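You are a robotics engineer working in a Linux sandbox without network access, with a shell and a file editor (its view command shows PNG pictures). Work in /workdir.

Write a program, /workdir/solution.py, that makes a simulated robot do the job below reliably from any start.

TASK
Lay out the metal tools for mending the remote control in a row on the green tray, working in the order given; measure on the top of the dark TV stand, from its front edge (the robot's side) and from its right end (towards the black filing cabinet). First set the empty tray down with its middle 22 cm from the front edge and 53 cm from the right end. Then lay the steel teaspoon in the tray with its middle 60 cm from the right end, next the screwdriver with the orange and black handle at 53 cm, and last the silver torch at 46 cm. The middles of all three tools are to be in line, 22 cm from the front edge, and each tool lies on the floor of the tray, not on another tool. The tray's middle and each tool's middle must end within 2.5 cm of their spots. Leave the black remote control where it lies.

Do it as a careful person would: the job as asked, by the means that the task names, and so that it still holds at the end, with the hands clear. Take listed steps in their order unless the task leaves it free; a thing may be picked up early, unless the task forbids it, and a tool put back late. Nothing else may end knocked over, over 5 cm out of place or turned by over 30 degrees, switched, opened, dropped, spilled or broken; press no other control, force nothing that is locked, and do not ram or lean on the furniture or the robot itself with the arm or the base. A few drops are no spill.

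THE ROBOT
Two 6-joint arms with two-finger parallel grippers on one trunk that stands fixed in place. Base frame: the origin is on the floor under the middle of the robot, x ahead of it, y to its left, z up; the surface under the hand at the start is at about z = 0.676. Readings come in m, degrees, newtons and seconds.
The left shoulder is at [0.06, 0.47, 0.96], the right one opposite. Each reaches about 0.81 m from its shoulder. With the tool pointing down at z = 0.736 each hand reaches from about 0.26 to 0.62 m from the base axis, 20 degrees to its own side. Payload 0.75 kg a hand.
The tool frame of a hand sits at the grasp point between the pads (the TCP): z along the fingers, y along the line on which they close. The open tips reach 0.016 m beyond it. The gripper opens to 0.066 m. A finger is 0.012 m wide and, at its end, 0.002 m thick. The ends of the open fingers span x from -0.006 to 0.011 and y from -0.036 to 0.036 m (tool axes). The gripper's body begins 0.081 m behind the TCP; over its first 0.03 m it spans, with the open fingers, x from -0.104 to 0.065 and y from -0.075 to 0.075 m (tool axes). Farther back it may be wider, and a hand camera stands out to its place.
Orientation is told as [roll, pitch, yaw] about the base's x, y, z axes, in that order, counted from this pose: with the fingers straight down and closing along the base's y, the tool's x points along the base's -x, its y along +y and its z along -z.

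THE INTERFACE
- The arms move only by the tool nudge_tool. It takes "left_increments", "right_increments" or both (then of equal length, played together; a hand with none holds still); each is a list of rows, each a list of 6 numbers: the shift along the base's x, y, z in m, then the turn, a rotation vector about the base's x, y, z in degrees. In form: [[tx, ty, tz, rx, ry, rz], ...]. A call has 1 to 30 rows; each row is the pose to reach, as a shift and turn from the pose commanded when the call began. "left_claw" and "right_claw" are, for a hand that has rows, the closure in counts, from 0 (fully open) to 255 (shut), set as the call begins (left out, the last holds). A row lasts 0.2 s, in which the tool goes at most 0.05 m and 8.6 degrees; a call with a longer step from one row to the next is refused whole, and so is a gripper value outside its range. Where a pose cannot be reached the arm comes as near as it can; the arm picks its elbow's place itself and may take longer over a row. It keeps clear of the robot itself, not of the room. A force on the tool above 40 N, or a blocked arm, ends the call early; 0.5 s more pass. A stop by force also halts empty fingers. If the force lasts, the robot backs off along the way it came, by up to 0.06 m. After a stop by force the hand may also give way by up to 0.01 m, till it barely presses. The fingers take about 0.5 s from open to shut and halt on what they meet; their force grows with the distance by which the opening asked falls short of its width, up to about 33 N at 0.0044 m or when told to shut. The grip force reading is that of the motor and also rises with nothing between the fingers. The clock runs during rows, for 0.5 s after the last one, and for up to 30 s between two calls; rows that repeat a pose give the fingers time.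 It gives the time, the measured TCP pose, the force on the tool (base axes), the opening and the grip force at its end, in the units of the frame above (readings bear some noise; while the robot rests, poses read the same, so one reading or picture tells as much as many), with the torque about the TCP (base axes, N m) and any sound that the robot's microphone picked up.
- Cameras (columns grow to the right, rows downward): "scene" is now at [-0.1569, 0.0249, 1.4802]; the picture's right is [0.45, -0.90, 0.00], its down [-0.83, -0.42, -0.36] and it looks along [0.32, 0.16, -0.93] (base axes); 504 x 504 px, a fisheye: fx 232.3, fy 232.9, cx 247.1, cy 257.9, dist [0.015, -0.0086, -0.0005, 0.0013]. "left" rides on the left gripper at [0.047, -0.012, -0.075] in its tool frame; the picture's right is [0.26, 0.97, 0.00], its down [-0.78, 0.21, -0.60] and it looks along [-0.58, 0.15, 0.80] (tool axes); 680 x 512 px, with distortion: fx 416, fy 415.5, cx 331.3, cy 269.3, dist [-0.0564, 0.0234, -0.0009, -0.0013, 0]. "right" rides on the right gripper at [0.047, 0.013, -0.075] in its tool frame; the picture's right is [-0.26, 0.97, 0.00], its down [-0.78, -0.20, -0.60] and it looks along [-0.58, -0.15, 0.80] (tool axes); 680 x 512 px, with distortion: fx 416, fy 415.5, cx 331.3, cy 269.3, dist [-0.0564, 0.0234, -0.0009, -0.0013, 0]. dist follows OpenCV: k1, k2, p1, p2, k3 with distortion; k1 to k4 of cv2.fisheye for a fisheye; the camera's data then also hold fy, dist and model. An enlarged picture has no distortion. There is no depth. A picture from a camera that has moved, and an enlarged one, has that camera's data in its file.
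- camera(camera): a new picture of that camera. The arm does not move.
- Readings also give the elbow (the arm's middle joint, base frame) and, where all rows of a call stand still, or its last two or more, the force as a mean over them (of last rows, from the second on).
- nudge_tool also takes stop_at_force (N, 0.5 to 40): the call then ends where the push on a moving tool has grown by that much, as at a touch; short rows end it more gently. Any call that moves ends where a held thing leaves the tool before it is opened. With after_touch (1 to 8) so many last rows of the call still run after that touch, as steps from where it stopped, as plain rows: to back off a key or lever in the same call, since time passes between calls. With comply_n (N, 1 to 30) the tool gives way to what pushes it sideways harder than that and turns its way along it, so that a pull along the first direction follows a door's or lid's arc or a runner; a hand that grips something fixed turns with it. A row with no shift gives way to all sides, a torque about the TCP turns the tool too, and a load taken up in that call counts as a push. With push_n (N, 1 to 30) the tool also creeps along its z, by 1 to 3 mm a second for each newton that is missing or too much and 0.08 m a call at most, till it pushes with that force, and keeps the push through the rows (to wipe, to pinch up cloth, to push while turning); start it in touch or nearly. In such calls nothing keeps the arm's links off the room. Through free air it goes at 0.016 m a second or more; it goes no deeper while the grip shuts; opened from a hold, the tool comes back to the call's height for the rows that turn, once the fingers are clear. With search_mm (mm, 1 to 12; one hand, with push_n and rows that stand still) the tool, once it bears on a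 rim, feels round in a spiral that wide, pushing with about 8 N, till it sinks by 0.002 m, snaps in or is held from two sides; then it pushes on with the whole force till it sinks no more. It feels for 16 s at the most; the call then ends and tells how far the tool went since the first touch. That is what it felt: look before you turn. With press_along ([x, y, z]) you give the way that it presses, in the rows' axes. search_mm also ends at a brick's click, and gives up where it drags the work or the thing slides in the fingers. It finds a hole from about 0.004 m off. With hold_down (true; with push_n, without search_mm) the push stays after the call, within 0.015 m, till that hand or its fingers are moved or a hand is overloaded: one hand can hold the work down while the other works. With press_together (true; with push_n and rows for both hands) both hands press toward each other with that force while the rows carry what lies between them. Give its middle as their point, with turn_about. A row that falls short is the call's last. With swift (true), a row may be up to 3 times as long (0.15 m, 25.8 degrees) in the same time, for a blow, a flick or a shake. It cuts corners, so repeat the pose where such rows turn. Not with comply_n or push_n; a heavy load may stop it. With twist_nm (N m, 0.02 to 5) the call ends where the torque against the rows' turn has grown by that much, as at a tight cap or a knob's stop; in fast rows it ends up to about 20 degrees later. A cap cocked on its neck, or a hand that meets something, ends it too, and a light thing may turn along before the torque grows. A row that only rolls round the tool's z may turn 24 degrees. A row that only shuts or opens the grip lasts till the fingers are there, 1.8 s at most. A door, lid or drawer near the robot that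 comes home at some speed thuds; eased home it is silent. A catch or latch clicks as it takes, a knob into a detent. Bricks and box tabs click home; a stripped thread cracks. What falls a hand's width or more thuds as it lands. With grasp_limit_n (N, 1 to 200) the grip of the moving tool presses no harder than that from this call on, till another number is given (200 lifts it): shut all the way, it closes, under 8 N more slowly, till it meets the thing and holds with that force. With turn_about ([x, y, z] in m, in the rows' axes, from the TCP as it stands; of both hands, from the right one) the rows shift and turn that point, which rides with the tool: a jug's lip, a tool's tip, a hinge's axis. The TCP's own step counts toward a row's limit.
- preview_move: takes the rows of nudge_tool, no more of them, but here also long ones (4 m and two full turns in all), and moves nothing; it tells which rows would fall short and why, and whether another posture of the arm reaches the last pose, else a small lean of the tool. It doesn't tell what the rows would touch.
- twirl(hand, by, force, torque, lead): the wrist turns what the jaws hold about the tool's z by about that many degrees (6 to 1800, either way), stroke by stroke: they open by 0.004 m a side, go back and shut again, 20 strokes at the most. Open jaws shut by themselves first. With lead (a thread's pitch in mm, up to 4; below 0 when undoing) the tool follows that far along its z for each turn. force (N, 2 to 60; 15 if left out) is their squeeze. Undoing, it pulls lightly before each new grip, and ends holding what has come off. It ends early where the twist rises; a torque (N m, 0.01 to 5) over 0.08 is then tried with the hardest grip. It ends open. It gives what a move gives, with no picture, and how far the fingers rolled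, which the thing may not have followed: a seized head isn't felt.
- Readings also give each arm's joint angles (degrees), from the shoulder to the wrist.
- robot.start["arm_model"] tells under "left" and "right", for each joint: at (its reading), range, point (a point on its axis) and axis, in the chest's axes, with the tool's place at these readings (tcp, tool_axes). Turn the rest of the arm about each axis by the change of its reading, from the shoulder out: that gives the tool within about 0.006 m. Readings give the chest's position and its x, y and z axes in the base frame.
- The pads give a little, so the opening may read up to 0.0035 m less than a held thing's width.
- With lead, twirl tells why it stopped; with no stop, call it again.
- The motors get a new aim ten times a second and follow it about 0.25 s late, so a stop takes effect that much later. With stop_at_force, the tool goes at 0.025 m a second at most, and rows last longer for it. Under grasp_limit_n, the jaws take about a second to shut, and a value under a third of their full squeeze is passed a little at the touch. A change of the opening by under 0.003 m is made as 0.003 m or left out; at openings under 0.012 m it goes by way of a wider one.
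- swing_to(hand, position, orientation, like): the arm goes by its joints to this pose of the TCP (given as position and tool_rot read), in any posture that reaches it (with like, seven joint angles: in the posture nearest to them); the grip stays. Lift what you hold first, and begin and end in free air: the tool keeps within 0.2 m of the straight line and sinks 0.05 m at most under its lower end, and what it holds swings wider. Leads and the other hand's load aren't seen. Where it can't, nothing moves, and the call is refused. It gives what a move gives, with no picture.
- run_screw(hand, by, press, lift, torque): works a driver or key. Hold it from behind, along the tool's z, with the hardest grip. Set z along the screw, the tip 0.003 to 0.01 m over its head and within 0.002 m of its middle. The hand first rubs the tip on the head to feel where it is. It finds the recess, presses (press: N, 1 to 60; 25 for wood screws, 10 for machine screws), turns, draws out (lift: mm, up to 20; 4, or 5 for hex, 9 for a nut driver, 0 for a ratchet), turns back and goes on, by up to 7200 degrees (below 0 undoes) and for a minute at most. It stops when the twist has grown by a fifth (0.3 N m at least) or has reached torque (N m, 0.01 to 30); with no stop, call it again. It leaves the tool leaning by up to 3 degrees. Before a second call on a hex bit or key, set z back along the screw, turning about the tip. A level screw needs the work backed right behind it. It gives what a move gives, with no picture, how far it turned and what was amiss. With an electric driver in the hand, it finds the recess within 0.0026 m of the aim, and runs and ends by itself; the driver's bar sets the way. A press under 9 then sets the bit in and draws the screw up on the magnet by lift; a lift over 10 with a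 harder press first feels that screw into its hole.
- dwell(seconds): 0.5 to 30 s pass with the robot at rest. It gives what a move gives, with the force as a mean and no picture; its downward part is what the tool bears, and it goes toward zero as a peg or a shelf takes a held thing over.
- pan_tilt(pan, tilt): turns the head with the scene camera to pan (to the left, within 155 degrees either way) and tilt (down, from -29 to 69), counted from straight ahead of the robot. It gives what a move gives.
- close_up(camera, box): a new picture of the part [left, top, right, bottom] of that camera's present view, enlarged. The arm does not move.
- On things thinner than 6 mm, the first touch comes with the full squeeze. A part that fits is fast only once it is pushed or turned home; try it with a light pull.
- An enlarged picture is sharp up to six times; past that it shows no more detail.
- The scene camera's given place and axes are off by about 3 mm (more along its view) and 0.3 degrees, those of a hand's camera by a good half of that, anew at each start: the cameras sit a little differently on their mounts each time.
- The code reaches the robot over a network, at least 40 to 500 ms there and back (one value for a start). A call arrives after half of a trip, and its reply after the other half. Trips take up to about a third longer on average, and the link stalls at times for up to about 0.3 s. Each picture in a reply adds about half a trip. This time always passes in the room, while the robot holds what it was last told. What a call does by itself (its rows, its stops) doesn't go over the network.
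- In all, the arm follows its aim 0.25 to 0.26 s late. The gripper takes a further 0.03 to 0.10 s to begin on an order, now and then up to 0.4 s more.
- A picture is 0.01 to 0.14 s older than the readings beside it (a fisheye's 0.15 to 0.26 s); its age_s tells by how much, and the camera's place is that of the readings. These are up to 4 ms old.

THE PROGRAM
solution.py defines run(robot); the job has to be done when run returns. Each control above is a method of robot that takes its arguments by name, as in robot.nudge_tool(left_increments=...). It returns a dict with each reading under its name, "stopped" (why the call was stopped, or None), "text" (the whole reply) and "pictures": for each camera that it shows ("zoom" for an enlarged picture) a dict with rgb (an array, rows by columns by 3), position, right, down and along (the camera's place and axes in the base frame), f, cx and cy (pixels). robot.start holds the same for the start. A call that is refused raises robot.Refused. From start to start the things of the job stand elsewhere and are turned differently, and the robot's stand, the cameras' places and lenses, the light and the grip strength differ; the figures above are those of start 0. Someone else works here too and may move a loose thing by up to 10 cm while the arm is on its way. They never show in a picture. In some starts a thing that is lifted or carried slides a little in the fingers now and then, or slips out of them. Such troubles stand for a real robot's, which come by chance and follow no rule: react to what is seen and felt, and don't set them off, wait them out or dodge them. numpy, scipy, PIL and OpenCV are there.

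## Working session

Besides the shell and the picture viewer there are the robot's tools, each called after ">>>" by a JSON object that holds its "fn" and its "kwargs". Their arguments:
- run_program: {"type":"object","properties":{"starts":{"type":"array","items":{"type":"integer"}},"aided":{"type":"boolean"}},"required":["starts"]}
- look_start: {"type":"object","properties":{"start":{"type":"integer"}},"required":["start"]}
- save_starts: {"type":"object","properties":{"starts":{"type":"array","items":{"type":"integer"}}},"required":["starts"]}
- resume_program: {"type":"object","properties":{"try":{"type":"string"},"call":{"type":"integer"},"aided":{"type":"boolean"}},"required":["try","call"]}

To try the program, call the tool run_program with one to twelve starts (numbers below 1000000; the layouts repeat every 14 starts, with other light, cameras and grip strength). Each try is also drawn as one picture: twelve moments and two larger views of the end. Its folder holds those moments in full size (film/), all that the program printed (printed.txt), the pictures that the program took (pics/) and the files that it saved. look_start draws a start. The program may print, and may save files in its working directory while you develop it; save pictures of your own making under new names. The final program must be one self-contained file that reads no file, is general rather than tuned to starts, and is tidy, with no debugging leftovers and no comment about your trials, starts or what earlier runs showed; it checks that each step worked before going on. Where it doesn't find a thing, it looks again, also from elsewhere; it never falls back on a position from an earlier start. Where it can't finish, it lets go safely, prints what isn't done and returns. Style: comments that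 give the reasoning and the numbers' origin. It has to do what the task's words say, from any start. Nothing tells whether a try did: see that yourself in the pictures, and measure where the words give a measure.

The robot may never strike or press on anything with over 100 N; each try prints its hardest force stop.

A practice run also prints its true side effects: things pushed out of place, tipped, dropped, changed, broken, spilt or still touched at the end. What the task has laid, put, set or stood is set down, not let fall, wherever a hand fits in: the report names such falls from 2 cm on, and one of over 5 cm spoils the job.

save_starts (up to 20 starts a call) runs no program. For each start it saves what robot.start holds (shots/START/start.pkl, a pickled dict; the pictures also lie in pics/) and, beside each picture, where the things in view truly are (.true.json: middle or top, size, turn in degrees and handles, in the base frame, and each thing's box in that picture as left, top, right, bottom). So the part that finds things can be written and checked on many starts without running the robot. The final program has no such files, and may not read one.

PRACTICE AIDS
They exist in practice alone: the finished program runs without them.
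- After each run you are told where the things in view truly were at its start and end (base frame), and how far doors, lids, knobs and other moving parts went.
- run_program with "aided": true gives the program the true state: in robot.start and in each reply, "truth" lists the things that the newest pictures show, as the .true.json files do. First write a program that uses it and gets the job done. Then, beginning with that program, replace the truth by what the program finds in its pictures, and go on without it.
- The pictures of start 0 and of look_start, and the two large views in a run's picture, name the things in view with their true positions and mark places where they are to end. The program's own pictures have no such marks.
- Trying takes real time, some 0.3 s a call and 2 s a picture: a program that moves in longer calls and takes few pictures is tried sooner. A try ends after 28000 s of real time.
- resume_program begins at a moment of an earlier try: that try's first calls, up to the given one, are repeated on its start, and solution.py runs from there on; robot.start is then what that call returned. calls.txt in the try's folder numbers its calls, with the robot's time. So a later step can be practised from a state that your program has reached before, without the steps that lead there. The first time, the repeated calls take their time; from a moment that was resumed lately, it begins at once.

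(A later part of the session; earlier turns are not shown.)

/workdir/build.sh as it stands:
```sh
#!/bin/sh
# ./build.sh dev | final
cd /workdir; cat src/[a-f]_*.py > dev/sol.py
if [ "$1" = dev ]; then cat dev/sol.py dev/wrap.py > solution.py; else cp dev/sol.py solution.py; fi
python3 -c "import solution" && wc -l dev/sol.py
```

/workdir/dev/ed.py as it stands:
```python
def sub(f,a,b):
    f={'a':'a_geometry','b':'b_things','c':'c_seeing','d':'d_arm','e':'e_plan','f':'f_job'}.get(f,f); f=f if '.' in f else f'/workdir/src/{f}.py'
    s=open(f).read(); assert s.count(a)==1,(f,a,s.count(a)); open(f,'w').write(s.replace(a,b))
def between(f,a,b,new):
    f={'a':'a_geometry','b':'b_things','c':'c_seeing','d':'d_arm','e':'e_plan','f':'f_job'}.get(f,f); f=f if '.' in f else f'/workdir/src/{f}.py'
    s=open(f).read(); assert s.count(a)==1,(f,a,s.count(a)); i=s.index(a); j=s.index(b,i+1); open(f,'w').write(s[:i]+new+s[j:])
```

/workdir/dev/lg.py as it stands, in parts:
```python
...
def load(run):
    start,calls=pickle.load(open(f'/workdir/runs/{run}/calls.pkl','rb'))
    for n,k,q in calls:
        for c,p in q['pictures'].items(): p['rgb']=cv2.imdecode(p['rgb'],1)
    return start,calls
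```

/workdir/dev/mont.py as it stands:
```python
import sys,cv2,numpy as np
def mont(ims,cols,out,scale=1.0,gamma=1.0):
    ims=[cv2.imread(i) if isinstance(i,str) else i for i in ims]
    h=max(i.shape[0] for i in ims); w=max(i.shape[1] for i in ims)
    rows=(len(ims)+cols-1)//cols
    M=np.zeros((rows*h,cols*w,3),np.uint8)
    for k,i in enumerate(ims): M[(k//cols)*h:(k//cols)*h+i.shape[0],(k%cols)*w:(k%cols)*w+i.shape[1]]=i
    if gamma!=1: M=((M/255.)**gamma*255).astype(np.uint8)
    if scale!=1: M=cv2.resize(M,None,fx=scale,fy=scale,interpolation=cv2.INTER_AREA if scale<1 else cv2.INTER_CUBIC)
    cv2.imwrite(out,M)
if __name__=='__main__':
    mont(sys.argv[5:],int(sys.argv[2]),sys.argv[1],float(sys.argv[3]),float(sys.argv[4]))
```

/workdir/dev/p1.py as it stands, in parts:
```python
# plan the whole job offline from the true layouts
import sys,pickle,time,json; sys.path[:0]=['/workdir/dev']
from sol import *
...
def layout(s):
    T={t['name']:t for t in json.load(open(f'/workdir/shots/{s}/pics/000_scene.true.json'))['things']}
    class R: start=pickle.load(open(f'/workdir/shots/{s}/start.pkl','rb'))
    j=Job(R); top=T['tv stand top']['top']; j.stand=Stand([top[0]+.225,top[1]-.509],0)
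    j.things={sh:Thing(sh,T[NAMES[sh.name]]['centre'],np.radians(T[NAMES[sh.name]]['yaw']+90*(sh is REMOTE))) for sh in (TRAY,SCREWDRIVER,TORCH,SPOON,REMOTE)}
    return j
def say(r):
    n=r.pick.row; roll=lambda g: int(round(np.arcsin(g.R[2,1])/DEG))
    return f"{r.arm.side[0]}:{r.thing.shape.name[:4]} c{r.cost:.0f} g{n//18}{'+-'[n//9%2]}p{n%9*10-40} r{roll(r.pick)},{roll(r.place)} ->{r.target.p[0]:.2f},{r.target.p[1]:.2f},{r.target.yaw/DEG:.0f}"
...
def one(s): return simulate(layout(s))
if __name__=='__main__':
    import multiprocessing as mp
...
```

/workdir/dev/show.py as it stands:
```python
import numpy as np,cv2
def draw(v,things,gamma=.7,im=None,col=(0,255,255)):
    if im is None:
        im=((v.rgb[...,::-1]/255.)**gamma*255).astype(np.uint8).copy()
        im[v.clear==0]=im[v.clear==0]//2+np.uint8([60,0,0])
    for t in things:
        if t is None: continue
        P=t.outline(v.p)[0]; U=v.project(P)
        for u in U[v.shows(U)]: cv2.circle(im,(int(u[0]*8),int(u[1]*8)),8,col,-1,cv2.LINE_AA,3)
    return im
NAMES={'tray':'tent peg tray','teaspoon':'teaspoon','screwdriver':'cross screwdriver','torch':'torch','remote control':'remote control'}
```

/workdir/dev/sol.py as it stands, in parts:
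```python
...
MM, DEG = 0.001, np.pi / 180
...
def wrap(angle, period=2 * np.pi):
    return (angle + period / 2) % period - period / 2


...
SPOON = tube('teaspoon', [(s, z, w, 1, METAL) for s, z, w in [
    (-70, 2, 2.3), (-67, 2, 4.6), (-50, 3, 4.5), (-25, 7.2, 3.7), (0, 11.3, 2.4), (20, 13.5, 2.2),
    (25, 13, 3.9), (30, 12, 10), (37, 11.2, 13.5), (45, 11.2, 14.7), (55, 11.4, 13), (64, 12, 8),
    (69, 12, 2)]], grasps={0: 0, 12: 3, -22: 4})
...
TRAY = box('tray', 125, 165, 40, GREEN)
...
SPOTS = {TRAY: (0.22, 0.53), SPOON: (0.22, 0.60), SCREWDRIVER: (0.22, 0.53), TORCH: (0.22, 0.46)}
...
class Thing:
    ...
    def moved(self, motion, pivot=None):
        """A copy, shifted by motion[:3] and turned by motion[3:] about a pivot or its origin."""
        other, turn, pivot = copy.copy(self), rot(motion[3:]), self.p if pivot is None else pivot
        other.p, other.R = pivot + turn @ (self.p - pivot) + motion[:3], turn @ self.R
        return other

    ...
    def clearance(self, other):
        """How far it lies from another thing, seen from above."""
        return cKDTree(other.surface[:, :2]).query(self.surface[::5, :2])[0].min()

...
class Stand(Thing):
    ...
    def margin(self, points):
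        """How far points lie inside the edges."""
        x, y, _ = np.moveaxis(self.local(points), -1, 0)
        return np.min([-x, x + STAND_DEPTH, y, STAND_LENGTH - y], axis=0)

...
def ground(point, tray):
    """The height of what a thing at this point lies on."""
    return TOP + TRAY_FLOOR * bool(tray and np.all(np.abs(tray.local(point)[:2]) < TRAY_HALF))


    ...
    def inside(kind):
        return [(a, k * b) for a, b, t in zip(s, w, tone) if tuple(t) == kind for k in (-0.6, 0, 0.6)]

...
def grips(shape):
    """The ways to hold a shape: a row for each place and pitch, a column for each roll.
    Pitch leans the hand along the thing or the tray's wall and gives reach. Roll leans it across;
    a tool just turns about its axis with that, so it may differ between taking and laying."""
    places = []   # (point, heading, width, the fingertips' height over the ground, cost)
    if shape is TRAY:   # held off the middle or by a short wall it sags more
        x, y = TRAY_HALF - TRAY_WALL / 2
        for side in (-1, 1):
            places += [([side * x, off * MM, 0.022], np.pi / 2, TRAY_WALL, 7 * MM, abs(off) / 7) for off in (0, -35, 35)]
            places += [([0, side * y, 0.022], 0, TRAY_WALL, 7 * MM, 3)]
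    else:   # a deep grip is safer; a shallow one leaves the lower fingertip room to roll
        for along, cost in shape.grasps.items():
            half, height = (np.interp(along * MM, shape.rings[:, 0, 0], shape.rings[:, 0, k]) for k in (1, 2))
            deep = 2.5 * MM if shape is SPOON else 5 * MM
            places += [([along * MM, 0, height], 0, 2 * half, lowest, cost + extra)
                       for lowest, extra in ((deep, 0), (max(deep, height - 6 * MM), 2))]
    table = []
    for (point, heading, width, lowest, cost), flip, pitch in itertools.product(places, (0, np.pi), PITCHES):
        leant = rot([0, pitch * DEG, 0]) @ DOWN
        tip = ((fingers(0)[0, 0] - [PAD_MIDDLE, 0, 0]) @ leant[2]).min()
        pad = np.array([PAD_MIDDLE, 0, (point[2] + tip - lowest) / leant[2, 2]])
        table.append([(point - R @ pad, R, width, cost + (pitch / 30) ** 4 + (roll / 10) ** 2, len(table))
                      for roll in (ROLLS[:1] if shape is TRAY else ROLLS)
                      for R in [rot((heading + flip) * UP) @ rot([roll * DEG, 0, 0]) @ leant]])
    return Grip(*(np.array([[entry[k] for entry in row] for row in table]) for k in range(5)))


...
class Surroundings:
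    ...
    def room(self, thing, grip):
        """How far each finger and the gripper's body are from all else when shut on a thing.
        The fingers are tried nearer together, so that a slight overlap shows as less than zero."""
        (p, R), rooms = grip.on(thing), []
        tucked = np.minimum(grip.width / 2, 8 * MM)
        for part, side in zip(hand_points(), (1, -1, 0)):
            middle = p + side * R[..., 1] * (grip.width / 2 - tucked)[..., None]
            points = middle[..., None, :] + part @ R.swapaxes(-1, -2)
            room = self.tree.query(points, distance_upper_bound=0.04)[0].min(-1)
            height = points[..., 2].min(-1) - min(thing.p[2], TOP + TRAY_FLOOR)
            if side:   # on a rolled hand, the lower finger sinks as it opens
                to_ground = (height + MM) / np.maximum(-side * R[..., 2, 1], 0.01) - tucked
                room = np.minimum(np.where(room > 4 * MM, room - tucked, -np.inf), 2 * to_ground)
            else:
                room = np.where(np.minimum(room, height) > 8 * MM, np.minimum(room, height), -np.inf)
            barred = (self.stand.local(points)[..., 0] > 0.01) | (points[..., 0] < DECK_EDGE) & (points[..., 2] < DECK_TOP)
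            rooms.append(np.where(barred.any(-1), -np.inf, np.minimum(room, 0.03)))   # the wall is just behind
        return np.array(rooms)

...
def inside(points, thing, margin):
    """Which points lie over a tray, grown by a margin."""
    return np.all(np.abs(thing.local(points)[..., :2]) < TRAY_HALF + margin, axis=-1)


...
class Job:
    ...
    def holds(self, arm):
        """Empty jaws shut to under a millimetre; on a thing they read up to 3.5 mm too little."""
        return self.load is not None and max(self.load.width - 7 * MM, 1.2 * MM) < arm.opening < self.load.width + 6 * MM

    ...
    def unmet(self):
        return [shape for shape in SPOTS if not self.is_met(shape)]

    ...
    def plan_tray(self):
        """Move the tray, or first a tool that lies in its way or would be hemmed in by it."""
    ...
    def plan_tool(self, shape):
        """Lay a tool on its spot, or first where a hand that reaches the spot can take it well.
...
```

```bash
cd /workdir && grep -v "  grip\|  move" runs/014_start11/dev.txt | cut -c1-220 | sed -n 28,75p
```

```text
[ 57    87]   sight [ 300.  -105.4] -88.9 pitch 0 was [ 299.1 -105.5] truth [ 295. -104.  683.] -90.0 0
[ 61    92]   held 17 agree 0.51 slide [ 0.7 -1.3 -1.3] [-0.4 -2.8  0.4] seen [ 298. -104.  737.] -88.0 truth [ 293. -101.  744.] -98.0 77
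[ 65   100]   held 18 agree 0.5 slide [-1.5  0.8 -0.4] [ 0.1  0.2 -0.2] seen [582. 346. 738.] 90.3 truth [586. 340. 745.] 83.0 96
[ 77   118] SURVEY 19 6.1s goal [424  -2] tray [394 265] -180 e[2 1] | scre [ 524 -250] 0 e[ 3 -1] | torc [ 448 -325] 1 e[ 5 -2] | teas [588 342] 69 e[0 1] TILT13 z0.683 | remo [ 423 -388] 0 e[3 0]
[ 77   118] PLAN l:tray c3 g4+p0 r0,0 ->0.424,-0.002,-180 0.1s unsettled []
[ 77   118] >> left hand: tray to x 0.424, y -0.002
[ 80   131]   cal 20 dp [-0.6  0.6 -0.3] {'st': 0.92, 'tray': 0.85}
[ 80   131]   sight [393.8 265. ] -179.7 pitch 0 was [393.8 265.2] truth [392. 264. 696.] 0.0 0
[ 82   132]   cal 21 dp [0.8 0.1 0.3] {'st': 0.93, 'tray': 0.45}
[ 82   132]   sight [392.2 286.5] -179.5 pitch 0 was [393.8 265. ] truth [390. 295. 696.] 0.0 0
[ 85   139] >> the tray lies otherwise than it seemed
[ 85   139] PLAN l:tray c5 g4-p0 r0,0 ->0.424,-0.002,-180 0.1s unsettled []
[ 85   139] >> left hand: tray to x 0.424, y -0.002
[ 88   144]   cal 22 dp [ 1.9 -0.2 -0.5] {'st': 0.15, 'tray': 0.75}
[ 88   144]   sight [391.7 335.3] -179.9 pitch 0 was [392.2 286.5] truth [387. 335. 696.] 0.0 0
[ 91   151] >> the tray lies otherwise than it seemed
[ 91   151] PLAN l:tray c7 g4-p-10 r0,0 ->0.424,-0.002,-180 0.1s unsettled []
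[ 91   151] >> left hand: tray to x 0.424, y -0.002
[ 94   156]   cal 23 dp [ 0.3  0.1 -0.2] {'st': 0.16, 'tray': 0.9}
[ 94   156]   sight [392.  335.2] -179.9 pitch 0 was [391.7 335.3] truth [387. 335. 696.] 0.0 0
[ 96   158]   cal 24 dp [-0.4 -0.1  1.3] {'st': 0.43, 'tray': 0.9}
[ 96   158]   sight [391.5 335. ] -179.9 pitch 0 was [392.  335.2] truth [387. 335. 696.] 0.0 0
[ 99   162]   cal 25 dp [0.1 0.1 0.1] {'tray': 0.83}
[ 99   162]   sight [391.8 334.8] -179.9 pitch 0 was [391.5 335. ] truth [387. 335. 696.] 0.0 0
[101   164]   cal 26 dp [ 0.1 -0.   0.7] {'tray': 0.79}
[101   164]   sight [391.7 334.6] -179.9 pitch 0 was [391.8 334.8] truth [387. 335. 696.] 0.0 0
[105   171] STOP stopped in row 5 (left hand): the held thing left the tool; the comman [[0.2769, 0.231, 0.7361], [0.2595, -0.4403, 1.0475]]
[110   180] >> the left arm stopped: stopped in row 5 (left hand): the held thing left the tool; the commanded pose is now the measured one
[113   180] SURVEY 27 6.1s goal [424  -2] tray [400 300] 1 e[2 1] | scre [ 524 -250] 0 e[ 3 -1] | torc [ 448 -325] 1 e[ 5 -2] | teas [587 342] 70 e[-1  1] TILT13 z0.683 | remo [ 423 -388] 0 e[3 0]
[113   180] PLAN l:tray c3 g0-p0 r0,0 ->0.424,-0.002,0 0.1s unsettled ['tray']
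[113   180] >> left hand: tray to x 0.424, y -0.002
[116   193]   cal 28 dp [-0.8  0.4 -0.4] {'st': 0.94, 'tray': 0.88}
[116   193]   sight [400.  300.3] 1.2 pitch 0 was [399.9 300.5] truth [398. 299. 696.] 1.0 0
[118   195]   cal 29 dp [-0.3 -0.1  0.1] {'st': 0.96, 'tray': 0.87}
[118   195]   sight [400.1 300.4] 1.2 pitch 0 was [400.  300.3] truth [398. 299. 696.] 1.0 0
[121   198]   cal 30 dp [-0.2  0.  -0.1] {'tray': 0.84}
[121   198]   sight [400.1 300.4] 1.3 pitch 0 was [400.1 300.4] truth [398. 299. 696.] 1.0 0
[123   200]   cal 31 dp [-0.1  0.1  0.2] {'tray': 0.76}
[123   200]   sight [400.1 300.4] 1.2 pitch 0 was [400.1 300.4] truth [398. 299. 696.] 1.0 0
[138   224] SURVEY 32 5.7s goal [424  -2] tray [423  -4] -180 e[3 0] | scre [ 524 -250] 0 e[ 3 -1] | torc [ 448 -325] 1 e[ 5 -2] | teas [588 343] 69 e[0 2] TILT13 z0.683 | remo [ 423 -388] 0 e[3 0]
[138   224] PLAN l:teas c3 g0+p-20 r-10,0 ->0.423,0.068,0 0.3s unsettled []
[138   224] >> left hand: teaspoon to x 0.423, y 0.068
[141   237]   cal 33 dp [-0.8 -1.  -0.9] {'st': 0.87, 'teas': 0.84}
[141   237]   sight [589.3 343.1] 69.3 pitch 0 was [588.3 342.6] truth [588. 341. 683.] 67.0 13
[143   238]   cal 34 dp [-0.5 -0.5  0.1] {'st': 0.89, 'teas': 0.81}
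[143   238]   sight [589.2 343.4] 69.7 pitch 0 was [589.3 343.1] truth [588. 341. 683.] 67.0 13
[146   242]   cal 35 dp [-0.4 -0.5  0.3] {'teas': 0.8}
[146   242]   sight [588.9 344. ] 70.2 pitch 0 was [589.2 343.4] truth [588. 341. 683.] 67.0 13
```

```bash
cd /workdir && awk '/^\[ *(7[0-9]|8[0-9]|9[0-2]|18[2-9]|19[0-5]|21[0-9]|22[0-4]) /' runs/014_start7/dev.txt | cut -c1-200; echo; awk '/^\[ *(4[0-9]|5[0-9]|6[0-9]|7[0-7]) /' runs/014_start11/dev.txt | cut -c1-200
```

```text
[ 70   107]   cal 18 dp [0.1 0.1 0.5] {'scre': 0.86, 'teas': 0.78}
[ 70   107]   sight [ 296.2 -142.8] -89.8 pitch 0 was [ 296.2 -142.6] truth [ 297. -138.  683.] -90.0 0
[ 71   110]   move l [ 291 -130   40] miss [-0.2 -0.   0.1] F [-7.8, 20.3, 6.3] op 33.0
[ 72   110]   cal 19 dp [0.  0.1 0. ] {'scre': 0.72, 'teas': 0.78}
[ 72   110]   sight [ 296.2 -143.6] -89.8 pitch 0 was [ 296.2 -142.8] truth [ 297. -138.  683.] -90.0 0
[ 73   112]   move l [ 294 -142   22] miss [ 0.1  0.  -0.6] F [-10.0, 22.6, 7.6] op 33.0
[ 74   113]   grip 0.0 -> 4.6 29.9
[ 75   115]   move l [ 294 -143   88] miss [ 0.6 -1.4  3. ] F [10.4, -20.7, -10.0] op 4.6
[ 76   115]   held 20 agree 0.89 slide [-1.4  1.8  0.4] [ 0.4  0.9 -0.6] seen [ 296. -141.  739.] -90.0 truth [ 297. -138.  745.] -93.0 9
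[ 78   123]   move l [561 392  87] miss [2.  1.5 3.7] F [-19.4, 5.6, 4.2] op 4.4
[ 80   123]   held 21 agree 0.69 slide [-1.8  1.3 -1.4] [ 0.3 -0.6 -0.5] seen [559. 391. 736.] 89.3 truth [561. 400. 745.] 86.0 26
[ 81   124]   move l [562 394  87] miss [ 1.4 -0.1  2.5] F [1.9, -0.5, -7.1] op 1.9
[ 82   127]   move l [562 394  40] miss [1.1 0.  0.1] F [-18.3, 6.3, 6.7] op 1.9
[ 83   129]   move l [562 394  19] miss [-3.6  1.  -6.6] F [-20.9, 5.7, 15.2] op 1.9
[ 84   130]   grip 20.8 -> 20.9 0.0
[ 85   133]   move l [563 360  75] miss [-1.4  1.8  1.1] F [2.1, 0.2, -8.2] op 20.9
[ 86   134]   move l [565 311 155] miss [-0.6 -0.3 -1.3] F [-3.2, 3.3, -8.0] op 20.9
[ 88   140]   move l [240 380 374] miss [ 3.6 -2.   0.6] F [2.6, 1.0, -9.6] op 20.9
[ 92   141] SURVEY 22 5.9s goal [421  44] tray [386 143] 180 e[ 0 -6] | scre [ 438 -174] -1 e[-2 -6] | torc [ 469 -260] -0 e[ 0 -7] | teas [566 397] 57 e[ 0 -6] TILT18 z0.683 | remo [ 418 -338] 0 e[-2
[ 92   141] PLAN l:tray c6 g3-p10 r0,0 ->0.421,0.044,180 0.1s unsettled []
[ 92   141] >> left hand: tray to x 0.421, y 0.044
[182   281]   held 44 agree 0.83 slide [ 1.1  0.4 -0.4] [-0.1  0.4  1. ] seen [ 442. -176.  738.] 0.7 truth [ 441. -169.  755.] 1.0 1
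[183   284]   move r [371  43  92] miss [ 1.2  0.6 -1.3] F [-12.8, -22.0, 3.1] op 31.5
[185   284]   held 45 agree 0.74 slide [ 1.   0.9 -0.5] [-0.2  0.3  1.6] seen [422.  44. 746.] 1.7 truth [420.  50. 763.] 1.0 11
[186   285]   move r [370  43  92] miss [-0.9  0.4 -0.5] F [-11.1, -21.7, 3.6] op 31.5
[187   287]   move r [370  43  45] miss [ 0.9 -0.2 -0.2] F [-9.1, -18.4, 5.7] op 31.5
[188   289]   move r [370  43  24] miss [-0.7 -2.9 -4. ] F [-3.9, -4.0, 6.2] op 31.5
[189   291]   grip 49.4 -> 49.3 0.2
[190   293]   move r [362  39  75] miss [-0.9  0.2  0.2] F [11.9, 19.7, -9.7] op 49.5
[191   295]   move r [347  24 155] miss [-0.5 -0.2  0.3] F [10.4, 17.2, -5.9] op 49.5
[192   299]   move r [ 260 -440  374] miss [ 2.1 -1.1 -2.8] F [3.2, 2.7, -7.3] op 49.5
[210   323]   held 51 agree 0.57 slide [-0.2 -1.4  0.6] [-0.1  0.5  0.3] seen [ 470. -263.  741.] 0.2 truth [ 467. -255.  763.] 0.0 0
[211   327]   move r [426 -26  92] miss [0.5 1.4 1.9] F [-13.1, -17.0, 1.7] op 26.2
[213   327]   held 52 agree 0.72 slide [-0.9 -1.3  0.5] [ 0.   0.4 -0.2] seen [421. -28. 744.] 0.1 truth [417. -22. 766.] 0.0 9
[214   328]   move r [427 -25  92] miss [0.5 0.3 0.7] F [-11.8, -15.3, 2.9] op 26.2
[215   330]   move r [427 -25  45] miss [ 0.5  0.2 -0.8] F [-11.3, -15.8, 5.2] op 26.2
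[216   332]   move r [427 -25  24] miss [-0.9 -1.5 -4. ] F [-12.5, -16.8, 8.1] op 26.2
[217   334]   grip 45.2 -> 45.1 0.1
[218   336]   move r [419 -30  75] miss [-1.8 -2.4 -3.1] F [12.7, 14.9, -8.6] op 45.1
[219   338]   move r [406 -43 155] miss [-0.8 -1.8 -2.2] F [11.9, 15.9, -5.4] op 45.1
[220   342]   move r [ 260 -440  374] miss [ 2.2 -0.  -1.7] F [2.5, 2.2, -7.9] op 45.1
[224   342] SURVEY 53 5.5s goal [421  45] tray [425  32] 1 e[ 1 -5] | scre [420  34] 1 e[-1 -4] TILT22 z0.695 | torc [421 -26] 0 e[ 2 -6] | teas [424 102] 2 e[-1 -6] TILT18 z0.687 | remo [ 418 -338] 0
[224   342] >> Done: tray 13 mm off, teaspoon 13 mm off, screwdriver 11 mm off, torch 1 mm off.

[ 43    60] SURVEY 10 5.9s goal [424  -2] tray [394 265] -180 e[2 1] | scre [ 524 -250] 0 e[ 3 -1] | torc [ 448 -325] 1 e[ 5 -2] | teas [ 297 -105] -89 e[ 2 -1] | remo [ 423 -388] 0 e[3 0]
[ 43    60] PLAN l:teas c13 g0+p-20 r10,-10 ->0.582,0.349,90 1.8s unsettled []
[ 43    60] >> left hand: teaspoon to x 0.582, y 0.349
[ 44    70]   grip 66.0 -> 65.9 0.0
[ 45    72]   move l [400 250 220] miss [-0.9 -0.1  0.8] F [-13.2, 9.6, 0.8] op 65.9
[ 46    72]   cal 11 dp [-1.1  3.9  0.6] {'st': 0.84, 'tray': 0.95}
[ 47    76]   move l [400 200 220] miss [ 0.9 -0.8  0.5] F [-8.1, 8.6, -0.2] op 65.9
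[ 48    76]   cal 12 dp [1.8 1.6 0. ] {'st': 0.78, 'tray': 0.93, 'scre': 0.89, 'torc': 0.77}
[ 49    79]   move l [272 -57 151] miss [ 1.4  0.5 -3.9] F [-5.5, 17.0, 3.1] op 65.9
[ 50    79]   cal 13 dp [ 3.1  0.7 -1.9] {'st': 0.7, 'scre': 0.9, 'torc': 0.75, 'teas': 0.81}
[ 50    79]   sight [ 298.1 -105.4] -89.6 pitch 0 was [ 296.9 -105.2] truth [ 295. -104.  683.] -90.0 0
[ 51    81]   move l [284 -80  91] miss [-0.3 -0.  -2.9] F [-8.1, 17.7, 5.5] op 65.9
[ 52    81]   cal 14 dp [ 0.1 -0.3  0.2] {'st': 0.59, 'torc': 0.6, 'teas': 0.8}
[ 52    81]   sight [ 298.3 -105.2] -89.4 pitch 0 was [ 298.1 -105.4] truth [ 295. -104.  683.] -90.0 0
[ 53    83]   grip 32.8 -> 33.0 0.1
[ 54    84]   move l [289 -91  61] miss [ 0.2  0.5 -0.6] F [-8.0, 19.6, 7.2] op 33.0
[ 55    84]   cal 15 dp [0.7 0.5 0.3] {'torc': 0.58, 'teas': 0.77}
[ 55    84]   sight [ 299.1 -105.5] -89.2 pitch 0 was [ 298.3 -105.2] truth [ 295. -104.  683.] -90.0 0
[ 56    87]   move l [294 -99  39] miss [-0.7  0.7  1.7] F [-8.3, 23.4, 7.2] op 33.0
[ 57    87]   cal 16 dp [0.7 0.4 0.1] {'torc': 0.52, 'teas': 0.76}
[ 57    87]   sight [ 300.  -105.4] -88.9 pitch 0 was [ 299.1 -105.5] truth [ 295. -104.  683.] -90.0 0
[ 58    88]   move l [ 298 -105   21] miss [-0.3  0.1 -1.3] F [-8.4, 25.3, 7.0] op 33.0
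[ 59    90]   grip 0.0 -> 4.5 33.0
[ 60    92]   move l [ 298 -106   87] miss [ 1.3 -2.7  3.3] F [7.2, -17.4, -10.6] op 1.6
[ 61    92]   held 17 agree 0.51 slide [ 0.7 -1.3 -1.3] [-0.4 -2.8  0.4] seen [ 298. -104.  737.] -88.0 truth [ 293. -101.  744.] -98.0 77
[ 63   100]   move l [580 349  86] miss [-0.7 -0.1  2. ] F [-20.8, 7.4, 3.6] op 1.6
[ 65   100]   held 18 agree 0.5 slide [-1.5  0.8 -0.4] [ 0.1  0.2 -0.2] seen [582. 346. 738.] 90.3 truth [586. 340. 745.] 83.0 96
[ 66   102]   move l [581 351  86] miss [ 0.7 -2.6  1.3] F [14.4, -5.5, -7.6] op 1.6
[ 67   104]   move l [581 351  39] miss [-0.2  1.   1. ] F [-18.1, 7.4, 7.5] op 1.6
[ 68   106]   move l [581 351  18] miss [-4.6  2.1 -6.7] F [-6.0, 2.2, 8.9] op 1.6
[ 69   108]   grip 20.8 -> 20.8 0.6
[ 70   110]   move l [574 330  75] miss [-1.4  1.6 -0.4] F [19.5, -8.2, -9.3] op 20.8
[ 71   112]   move l [560 298 155] miss [ 0.5 -2.8 -0.5] F [-1.9, 3.1, -7.8] op 20.8
[ 73   117]   move l [240 380 374] miss [1.4 0.7 0. ] F [1.2, 0.9, -8.9] op 20.8
[ 77   118] SURVEY 19 6.1s goal [424  -2] tray [394 265] -180 e[2 1] | scre [ 524 -250] 0 e[ 3 -1] | torc [ 448 -325] 1 e[ 5 -2] | teas [588 342] 69 e[0 1] TILT13 z0.683 | remo [ 423 -388] 0 e[3 0]
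[ 77   118] PLAN l:tray c3 g4+p0 r0,0 ->0.424,-0.002,-180 0.1s unsettled []
[ 77   118] >> left hand: tray to x 0.424, y -0.002
```

```bash
cd /workdir && python3 dev/mont.py tmp/m.png 3 0.8 1 runs/014_start7/v019_left.jpg runs/014_start7/v020_held.jpg runs/014_start7/v021_held.jpg runs/014_start11/v016_left.jpg runs/014_start11/v017_held.jpg runs/014_start11/v018_held.jpg
```

```text
(no output)
```

View /workdir/tmp/m.png

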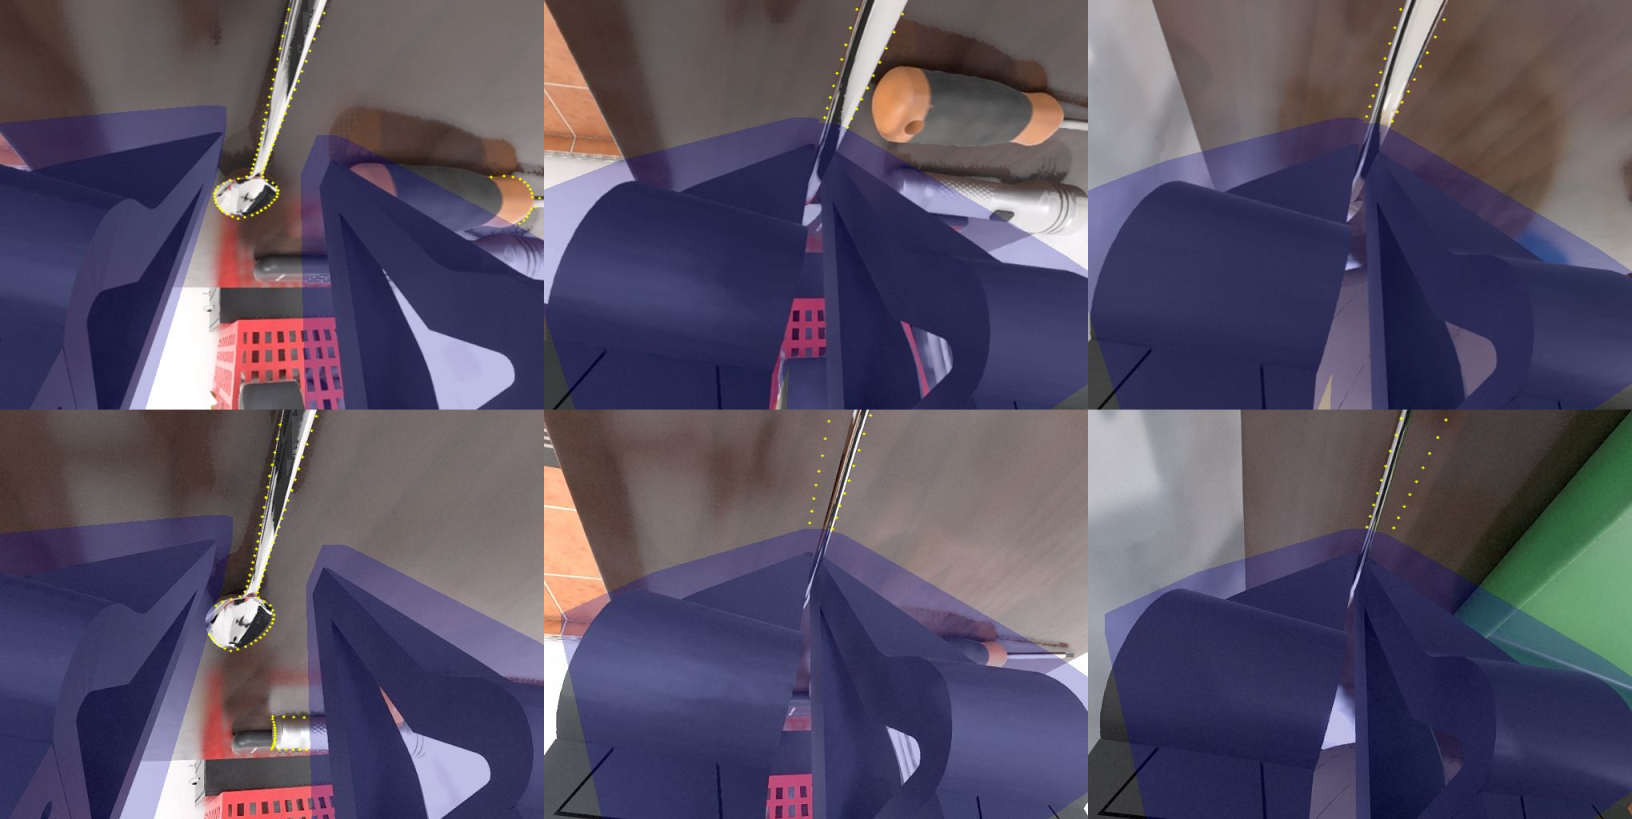

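```bash
cd /workdir && python3 - <<'E'
import sys; sys.path.insert(0,'dev')
from ed import *
sub('e',"""            deep = 2.5 * MM if shape is SPOON else 5 * MM
            places += [([along * MM, 0, height], 0, 2 * half, lowest, cost + extra)
                       for lowest, extra in ((deep, 0), (max(deep, height - 6 * MM), 2))]
    table = []
""","""            places += [([along * MM, 0, height], 0, 2 * half, max(height - depth, 2.5 * MM), cost + extra)
                       for depth, extra in ((max(9 * MM, 0.6 * height), 0), (5.5 * MM, 2))]
    table, per_roll = [], 4 if shape is SPOON else 1   # rolled jaws tip the flat spoon on its edge
""")
sub('e',"cost + (pitch / 30) ** 4 + (roll / 10) ** 2, len(table))","cost + (pitch / 30) ** 4 + per_roll * (roll / 10) ** 2, len(table))")
sub('e',"""            if side:   # on a rolled hand, the lower finger sinks as it opens
                to_ground = (height + MM) / np.maximum(-side * R[..., 2, 1], 0.01) - tucked
""","""            if side:   # on a rolled hand the lower finger sinks as it opens, and would drag the tray along
                to_ground = (height - 1.5 * MM) / np.maximum(-side * R[..., 2, 1], 0.01) - tucked
""")
E
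./build.sh dev; export OMP_NUM_THREADS=1; time python3 dev/p1.py
python3 - <<'E'
import sys,glob,pickle; sys.path.insert(0,'dev')
for f in sorted(glob.glob('/workdir/runs/01[124]_*/calls.pkl')):
    st,c=pickle.load(open(f,'rb'))
    for i,(n,k,q) in enumerate(c):
        if q.get('stopped'):
            s='left' if 'left_increments' in k else 'right'
            print(f.split('/')[-2],q['stopped'][:60],q[s+'_opening'],q[s+'_grip_force'])
E
```

```text
1305 dev/sol.py
0 True l:tray c0 g0-p-10 r0,0 ->0.52,0.10,0 | l:teas c1 g0+p-20 r0,0 ->0.52,0.17,0 | r:scre c16 g0+p-20 r0,10 ->0.52,-0.00,0 | l:scre c6 g0+p-20 r-10,0 ->0.52,0.10,0 | r:torc c12 g0+p0 r0,0 ->0.34,-0.06,-90 4s | l:torc c7 g0+p-30 r0,-10 ->0.52,0.03,0
1 True l:tray c2 g0-p-10 r0,0 ->0.47,0.00,0 | r:teas c5 g0-p0 r0,0 ->0.29,-0.04,-90 9s | l:teas c2 g0+p-20 r0,0 ->0.47,0.07,0 | r:scre c4 g0+p-20 r0,0 ->0.47,0.00,0 | r:torc c2 g0+p20 r0,0 ->0.47,-0.07,180
2 True r:scre c9 g0+p-10 r0,0 ->0.52,-0.17,0 | l:teas c10 g0+p-20 r0,0 ->0.58,0.40,90 | l:tray c1 g0-p10 r0,0 ->0.42,0.05,0 | l:teas c2 g0+p-10 r0,0 ->0.42,0.12,0 | r:scre c6 g0+p-20 r0,10 ->0.42,0.05,0 | r:torc c3 g0+p20 r0,-10 ->0.42,-0.02,180
3 True l:tray c2 g0-p-20 r0,0 ->0.52,0.00,0 | r:teas c9 g0-p0 r0,0 ->0.34,-0.07,-90 8s | l:teas c5 g0+p-30 r0,0 ->0.52,0.07,0 | r:scre c8 g0+p-20 r-10,10 ->0.52,0.00,0 4s | r:torc c6 g0+p-20 r-10,10 ->0.52,-0.07,0
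4 True r:scre c8 g0+p-20 r0,0 ->0.57,-0.25,0 | r:teas c5 g0-p0 r0,0 ->0.29,-0.04,-90 4s | l:tray c3 g0-p-10 r0,0 ->0.47,0.00,0 | l:teas c2 g0+p-20 r0,0 ->0.47,0.07,0 | r:scre c4 g0+p-20 r0,0 ->0.47,0.00,0 | r:torc c2 g0+p-10 r0,10 ->0.47,-0.07,0
5 True l:tray c6 g7+p0 r0,0 ->0.42,0.00,0 | r:teas c6 g0+p-10 r0,0 ->0.34,-0.01,90 12s | l:teas c1 g0-p-20 r0,0 ->0.42,0.07,180 | r:scre c3 g0+p-10 r0,0 ->0.42,0.00,0 | r:torc c1 g0+p20 r0,0 ->0.42,-0.07,180
6 True r:scre c29 g0-p30 r0,0 ->0.36,-0.35,90 | l:tray c2 g0-p-10 r0,0 ->0.52,0.05,0 | r:teas c6 g0-p-10 r0,0 ->0.34,-0.02,-90 7s | l:teas c2 g0+p-20 r0,0 ->0.52,0.12,0 | r:scre c16 g1+p-30 r0,20 ->0.52,0.05,0 | r:torc c8 g0+p-30 r0,10 ->0.52,-0.02,0
7 True r:scre c9 g0+p-10 r0,0 ->0.52,-0.17,0 | l:teas c17 g1-p30 r0,0 ->0.42,0.37,180 | l:tray c6 g7+p10 r0,0 ->0.42,0.05,0 | l:teas c0 g0-p0 r0,0 ->0.42,0.12,180 | r:scre c6 g0+p-20 r0,10 ->0.42,0.05,0 | r:torc c2 g0+p-10 r0,10 ->0.42,-0.02,0
8 True l:tray c3 g0-p-20 r0,0 ->0.52,0.00,0 | r:teas c9 g0-p0 r0,0 ->0.34,-0.07,-90 8s | l:teas c5 g0+p-30 r0,0 ->0.52,0.07,0 | r:scre c6 g0+p-20 r0,10 ->0.52,0.00,0 | r:torc c3 g0+p-20 r0,10 ->0.52,-0.07,0
9 True l:tray c1 g0-p0 r0,0 ->0.47,0.05,0 | r:teas c4 g0-p0 r0,0 ->0.29,-0.05,-90 8s | l:teas c1 g0+p-20 r0,0 ->0.47,0.12,0 | r:scre c10 g0+p-30 r-10,10 ->0.47,0.05,0 3s | r:torc c4 g0+p-20 r0,10 ->0.47,-0.02,0
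10 True r:scre c25 g0+p-20 r0,0 ->0.50,-0.15,0 | l:tray c0 g0-p-10 r0,0 ->0.52,0.10,0 | r:teas c5 g0+p-20 r0,0 ->0.34,-0.00,90 6s | l:teas c1 g0-p-20 r0,0 ->0.52,0.17,180 | r:scre c14 g0+p-20 r0,10 ->0.52,-0.00,0 3s | l:scre c6 g0+p-20 r-10,0 ->0.52,0.10,0 | r:torc c13 g0+p0 r0,0 ->0.34,-0.06,-90 5s | l:torc c8 g0+p-30 r0,-10 ->0.52,0.03,0
11 True r:scre c6 g0+p-10 r0,0 ->0.52,-0.25,0 | l:teas c15 g0-p20 r0,0 ->0.58,0.35,90 | l:tray c2 g0-p0 r0,0 ->0.42,0.00,0 | l:teas c3 g0+p-10 r0,0 ->0.42,0.07,0 | r:scre c2 g0+p-10 r0,0 ->0.42,0.00,0 | r:torc c2 g0+p-10 r0,0 ->0.42,-0.07,0
12 True l:tray c2 g0-p-20 r0,0 ->0.52,0.00,0 | r:teas c9 g0-p0 r0,0 ->0.34,-0.07,-90 8s | l:teas c5 g0+p-30 r0,0 ->0.52,0.07,0 | r:scre c9 g0+p-20 r-10,10 ->0.52,0.00,0 | r:torc c3 g0+p-20 r0,10 ->0.52,-0.07,0
13 True l:tray c3 g0-p-10 r0,0 ->0.52,0.00,0 | r:teas c8 g0-p-10 r0,0 ->0.34,-0.04,-90 9s | l:teas c5 g0+p-30 r0,0 ->0.52,0.07,0 | r:scre c8 g0+p-20 r10,10 ->0.52,0.00,0 | r:torc c3 g0+p-20 r0,10 ->0.52,-0.07,0
011_start1 stopped in row 7 (right hand): the held thing left the tool; 0.0 17.8
011_start4 stopped in row 7 (right hand): the held thing left the tool; 0.0 26.2
012_start11 stopped in row 5 (left hand): the held thing left the tool;  0.0 25.6
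012_start11 stopped in row 10 (left hand): the held thing left the tool; 0.0 25.6
012_start2 stopped in row 7 (left hand): the held thing left the tool;  0.0 26.1
012_start3 stopped in row 5 (right hand): the held thing left the tool; 0.0 25.9
012_start3 stopped in row 7 (right hand): the held thing left the tool; 0.0 25.5
012_start3 stopped in row 7 (left hand): the held thing left the tool;  0.0 25.7
012_start7 stopped in row 6 (left hand): the held thing left the tool;  0.0 23.3
014_start11 stopped in row 5 (left hand): the held thing left the tool;  0.0 25.9
014_start2 stopped in row 8 (right hand): the held thing left the tool; 0.0 25.9
014_start7 stopped in row 6 (left hand): the held thing left the tool;  0.0 23.9
014_start9 stopped in row 5 (left hand): the held thing left the tool;  0.0 20.5
real	1m11.677s
user	2m18.758s
sys	0m0.159s
```

```bash
cd /workdir && python3 - <<'E'
import sys; sys.path.insert(0,'dev')
from ed import *
sub('f','''"""Empty jaws shut to under a millimetre; on a thing they read up to 3.5 mm too little."""
        return self.load is not None and max(self.load.width - 7 * MM, 1.2 * MM)''','''"""Empty jaws read zero; on a thing they read up to 3.5 mm too little."""
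        return self.load is not None and max(self.load.width - 7 * MM, 0.7 * MM)''')
E
./build.sh dev
cat > dev/p2.py <<'E'
# Monte Carlo of the planner with disturbances and slips
import sys; sys.path[:0]=['/workdir/dev']
from p1 import *
def free(j,t,gap=.003):
    if j.stand.margin(t.surface).min()<0.005: return False
    for o in j.things.values():
        if o.shape is t.shape: continue
        if t.shape is TRAY:
            i=inside(o.surface,t,gap)
            if i.any(): return False
        elif o.shape is TRAY:
            i=inside(t.surface,o,gap)
            if i.any() and not inside(t.surface,o,-.004).all(): return False
        elif t.clearance(o)<gap: return False
    return True
def settle(j,t):
    if t.shape is not TRAY: t.p[2]=ground(t.p,j.things[TRAY])
    return t
def one(seed):
    rng=np.random.default_rng(seed); j=layout(seed%14); out=[]; nd=ns=0
    for k in range(25):
        u=j.unmet()
        if not u: return seed,True,out
        j.met=set(itertools.takewhile(lambda s: s not in u,SPOTS))
        try: r=j.plan_tray() if u[0] is TRAY else j.plan_tool(u[0])
        except Setback as e: out.append(str(e)); break
        if r is None: out.append('NO PLAN '+u[0].name); break
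        sh=r.thing.shape; x=rng.random(); done=False
        if x<.2 and nd<1:
            for _ in range(50):
                a=rng.uniform(0,7); d=rng.uniform(.05,.1)
                t=r.thing.moved(np.r_[d*np.cos(a),d*np.sin(a),0,0,0,rng.normal()*5*DEG])
                if free(j,t,.01) and ground(t.p,j.things[TRAY])==ground(r.thing.p,j.things[TRAY]) or sh is TRAY and free(j,t,.01):
                    j.things[sh]=t; nd+=1; done=True; out.append(f'PUSH {sh.name[:4]} {t.p[0]:.3f},{t.p[1]:.3f},{t.yaw/DEG:.0f}'); break
        elif x>.7 and ns<3:
            for _ in range(50):
                f=rng.random()
                t=r.thing.moved(np.r_[f*(r.target.p-r.thing.p)+np.r_[rng.normal(size=2)*.006,0],0,0,f*wrap(r.target.yaw-r.thing.yaw)+rng.normal()*(2 if sh is TRAY else 12)*DEG])
                if free(j,t,.001):
                    j.things[sh]=settle(j,t); j.unsettled.add(sh); ns+=1; done=True; out.append(f'SLIP {sh.name[:4]} {t.p[0]:.3f},{t.p[1]:.3f},{t.yaw/DEG:.0f}'); break
        if done: continue
        out.append(say(r)); j.things[sh]=r.target; j.unsettled.discard(sh)
        order=list(SPOTS); j.unsettled.update(t for t in order[order.index(u[0])+1:] if inside(j.things[t].p,j.things[TRAY],0))
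    pickle.dump({s.name:(t.p,t.yaw) for s,t in j.things.items()}|{'unsettled':[s.name for s in j.unsettled]},open(f'/workdir/tmp/mc_{seed}.pkl','wb'))
    return seed,False,out
if __name__=='__main__':
    import multiprocessing as mp
    seeds=range(int(sys.argv[1]),int(sys.argv[2])) if sys.argv[1]!='only' else map(int,sys.argv[2:])
    for s,ok,out in mp.Pool(int(__import__('os').environ.get('NP',2))).imap(one,seeds): print(s,s%14,ok,len(out),' | '.join(out),flush=True)
E
export OMP_NUM_THREADS=1; NP=1 nohup python3 dev/p2.py 0 140 > tmp/mc1.txt 2>&1 &
sleep 1
```

```text
1305 dev/sol.py
```

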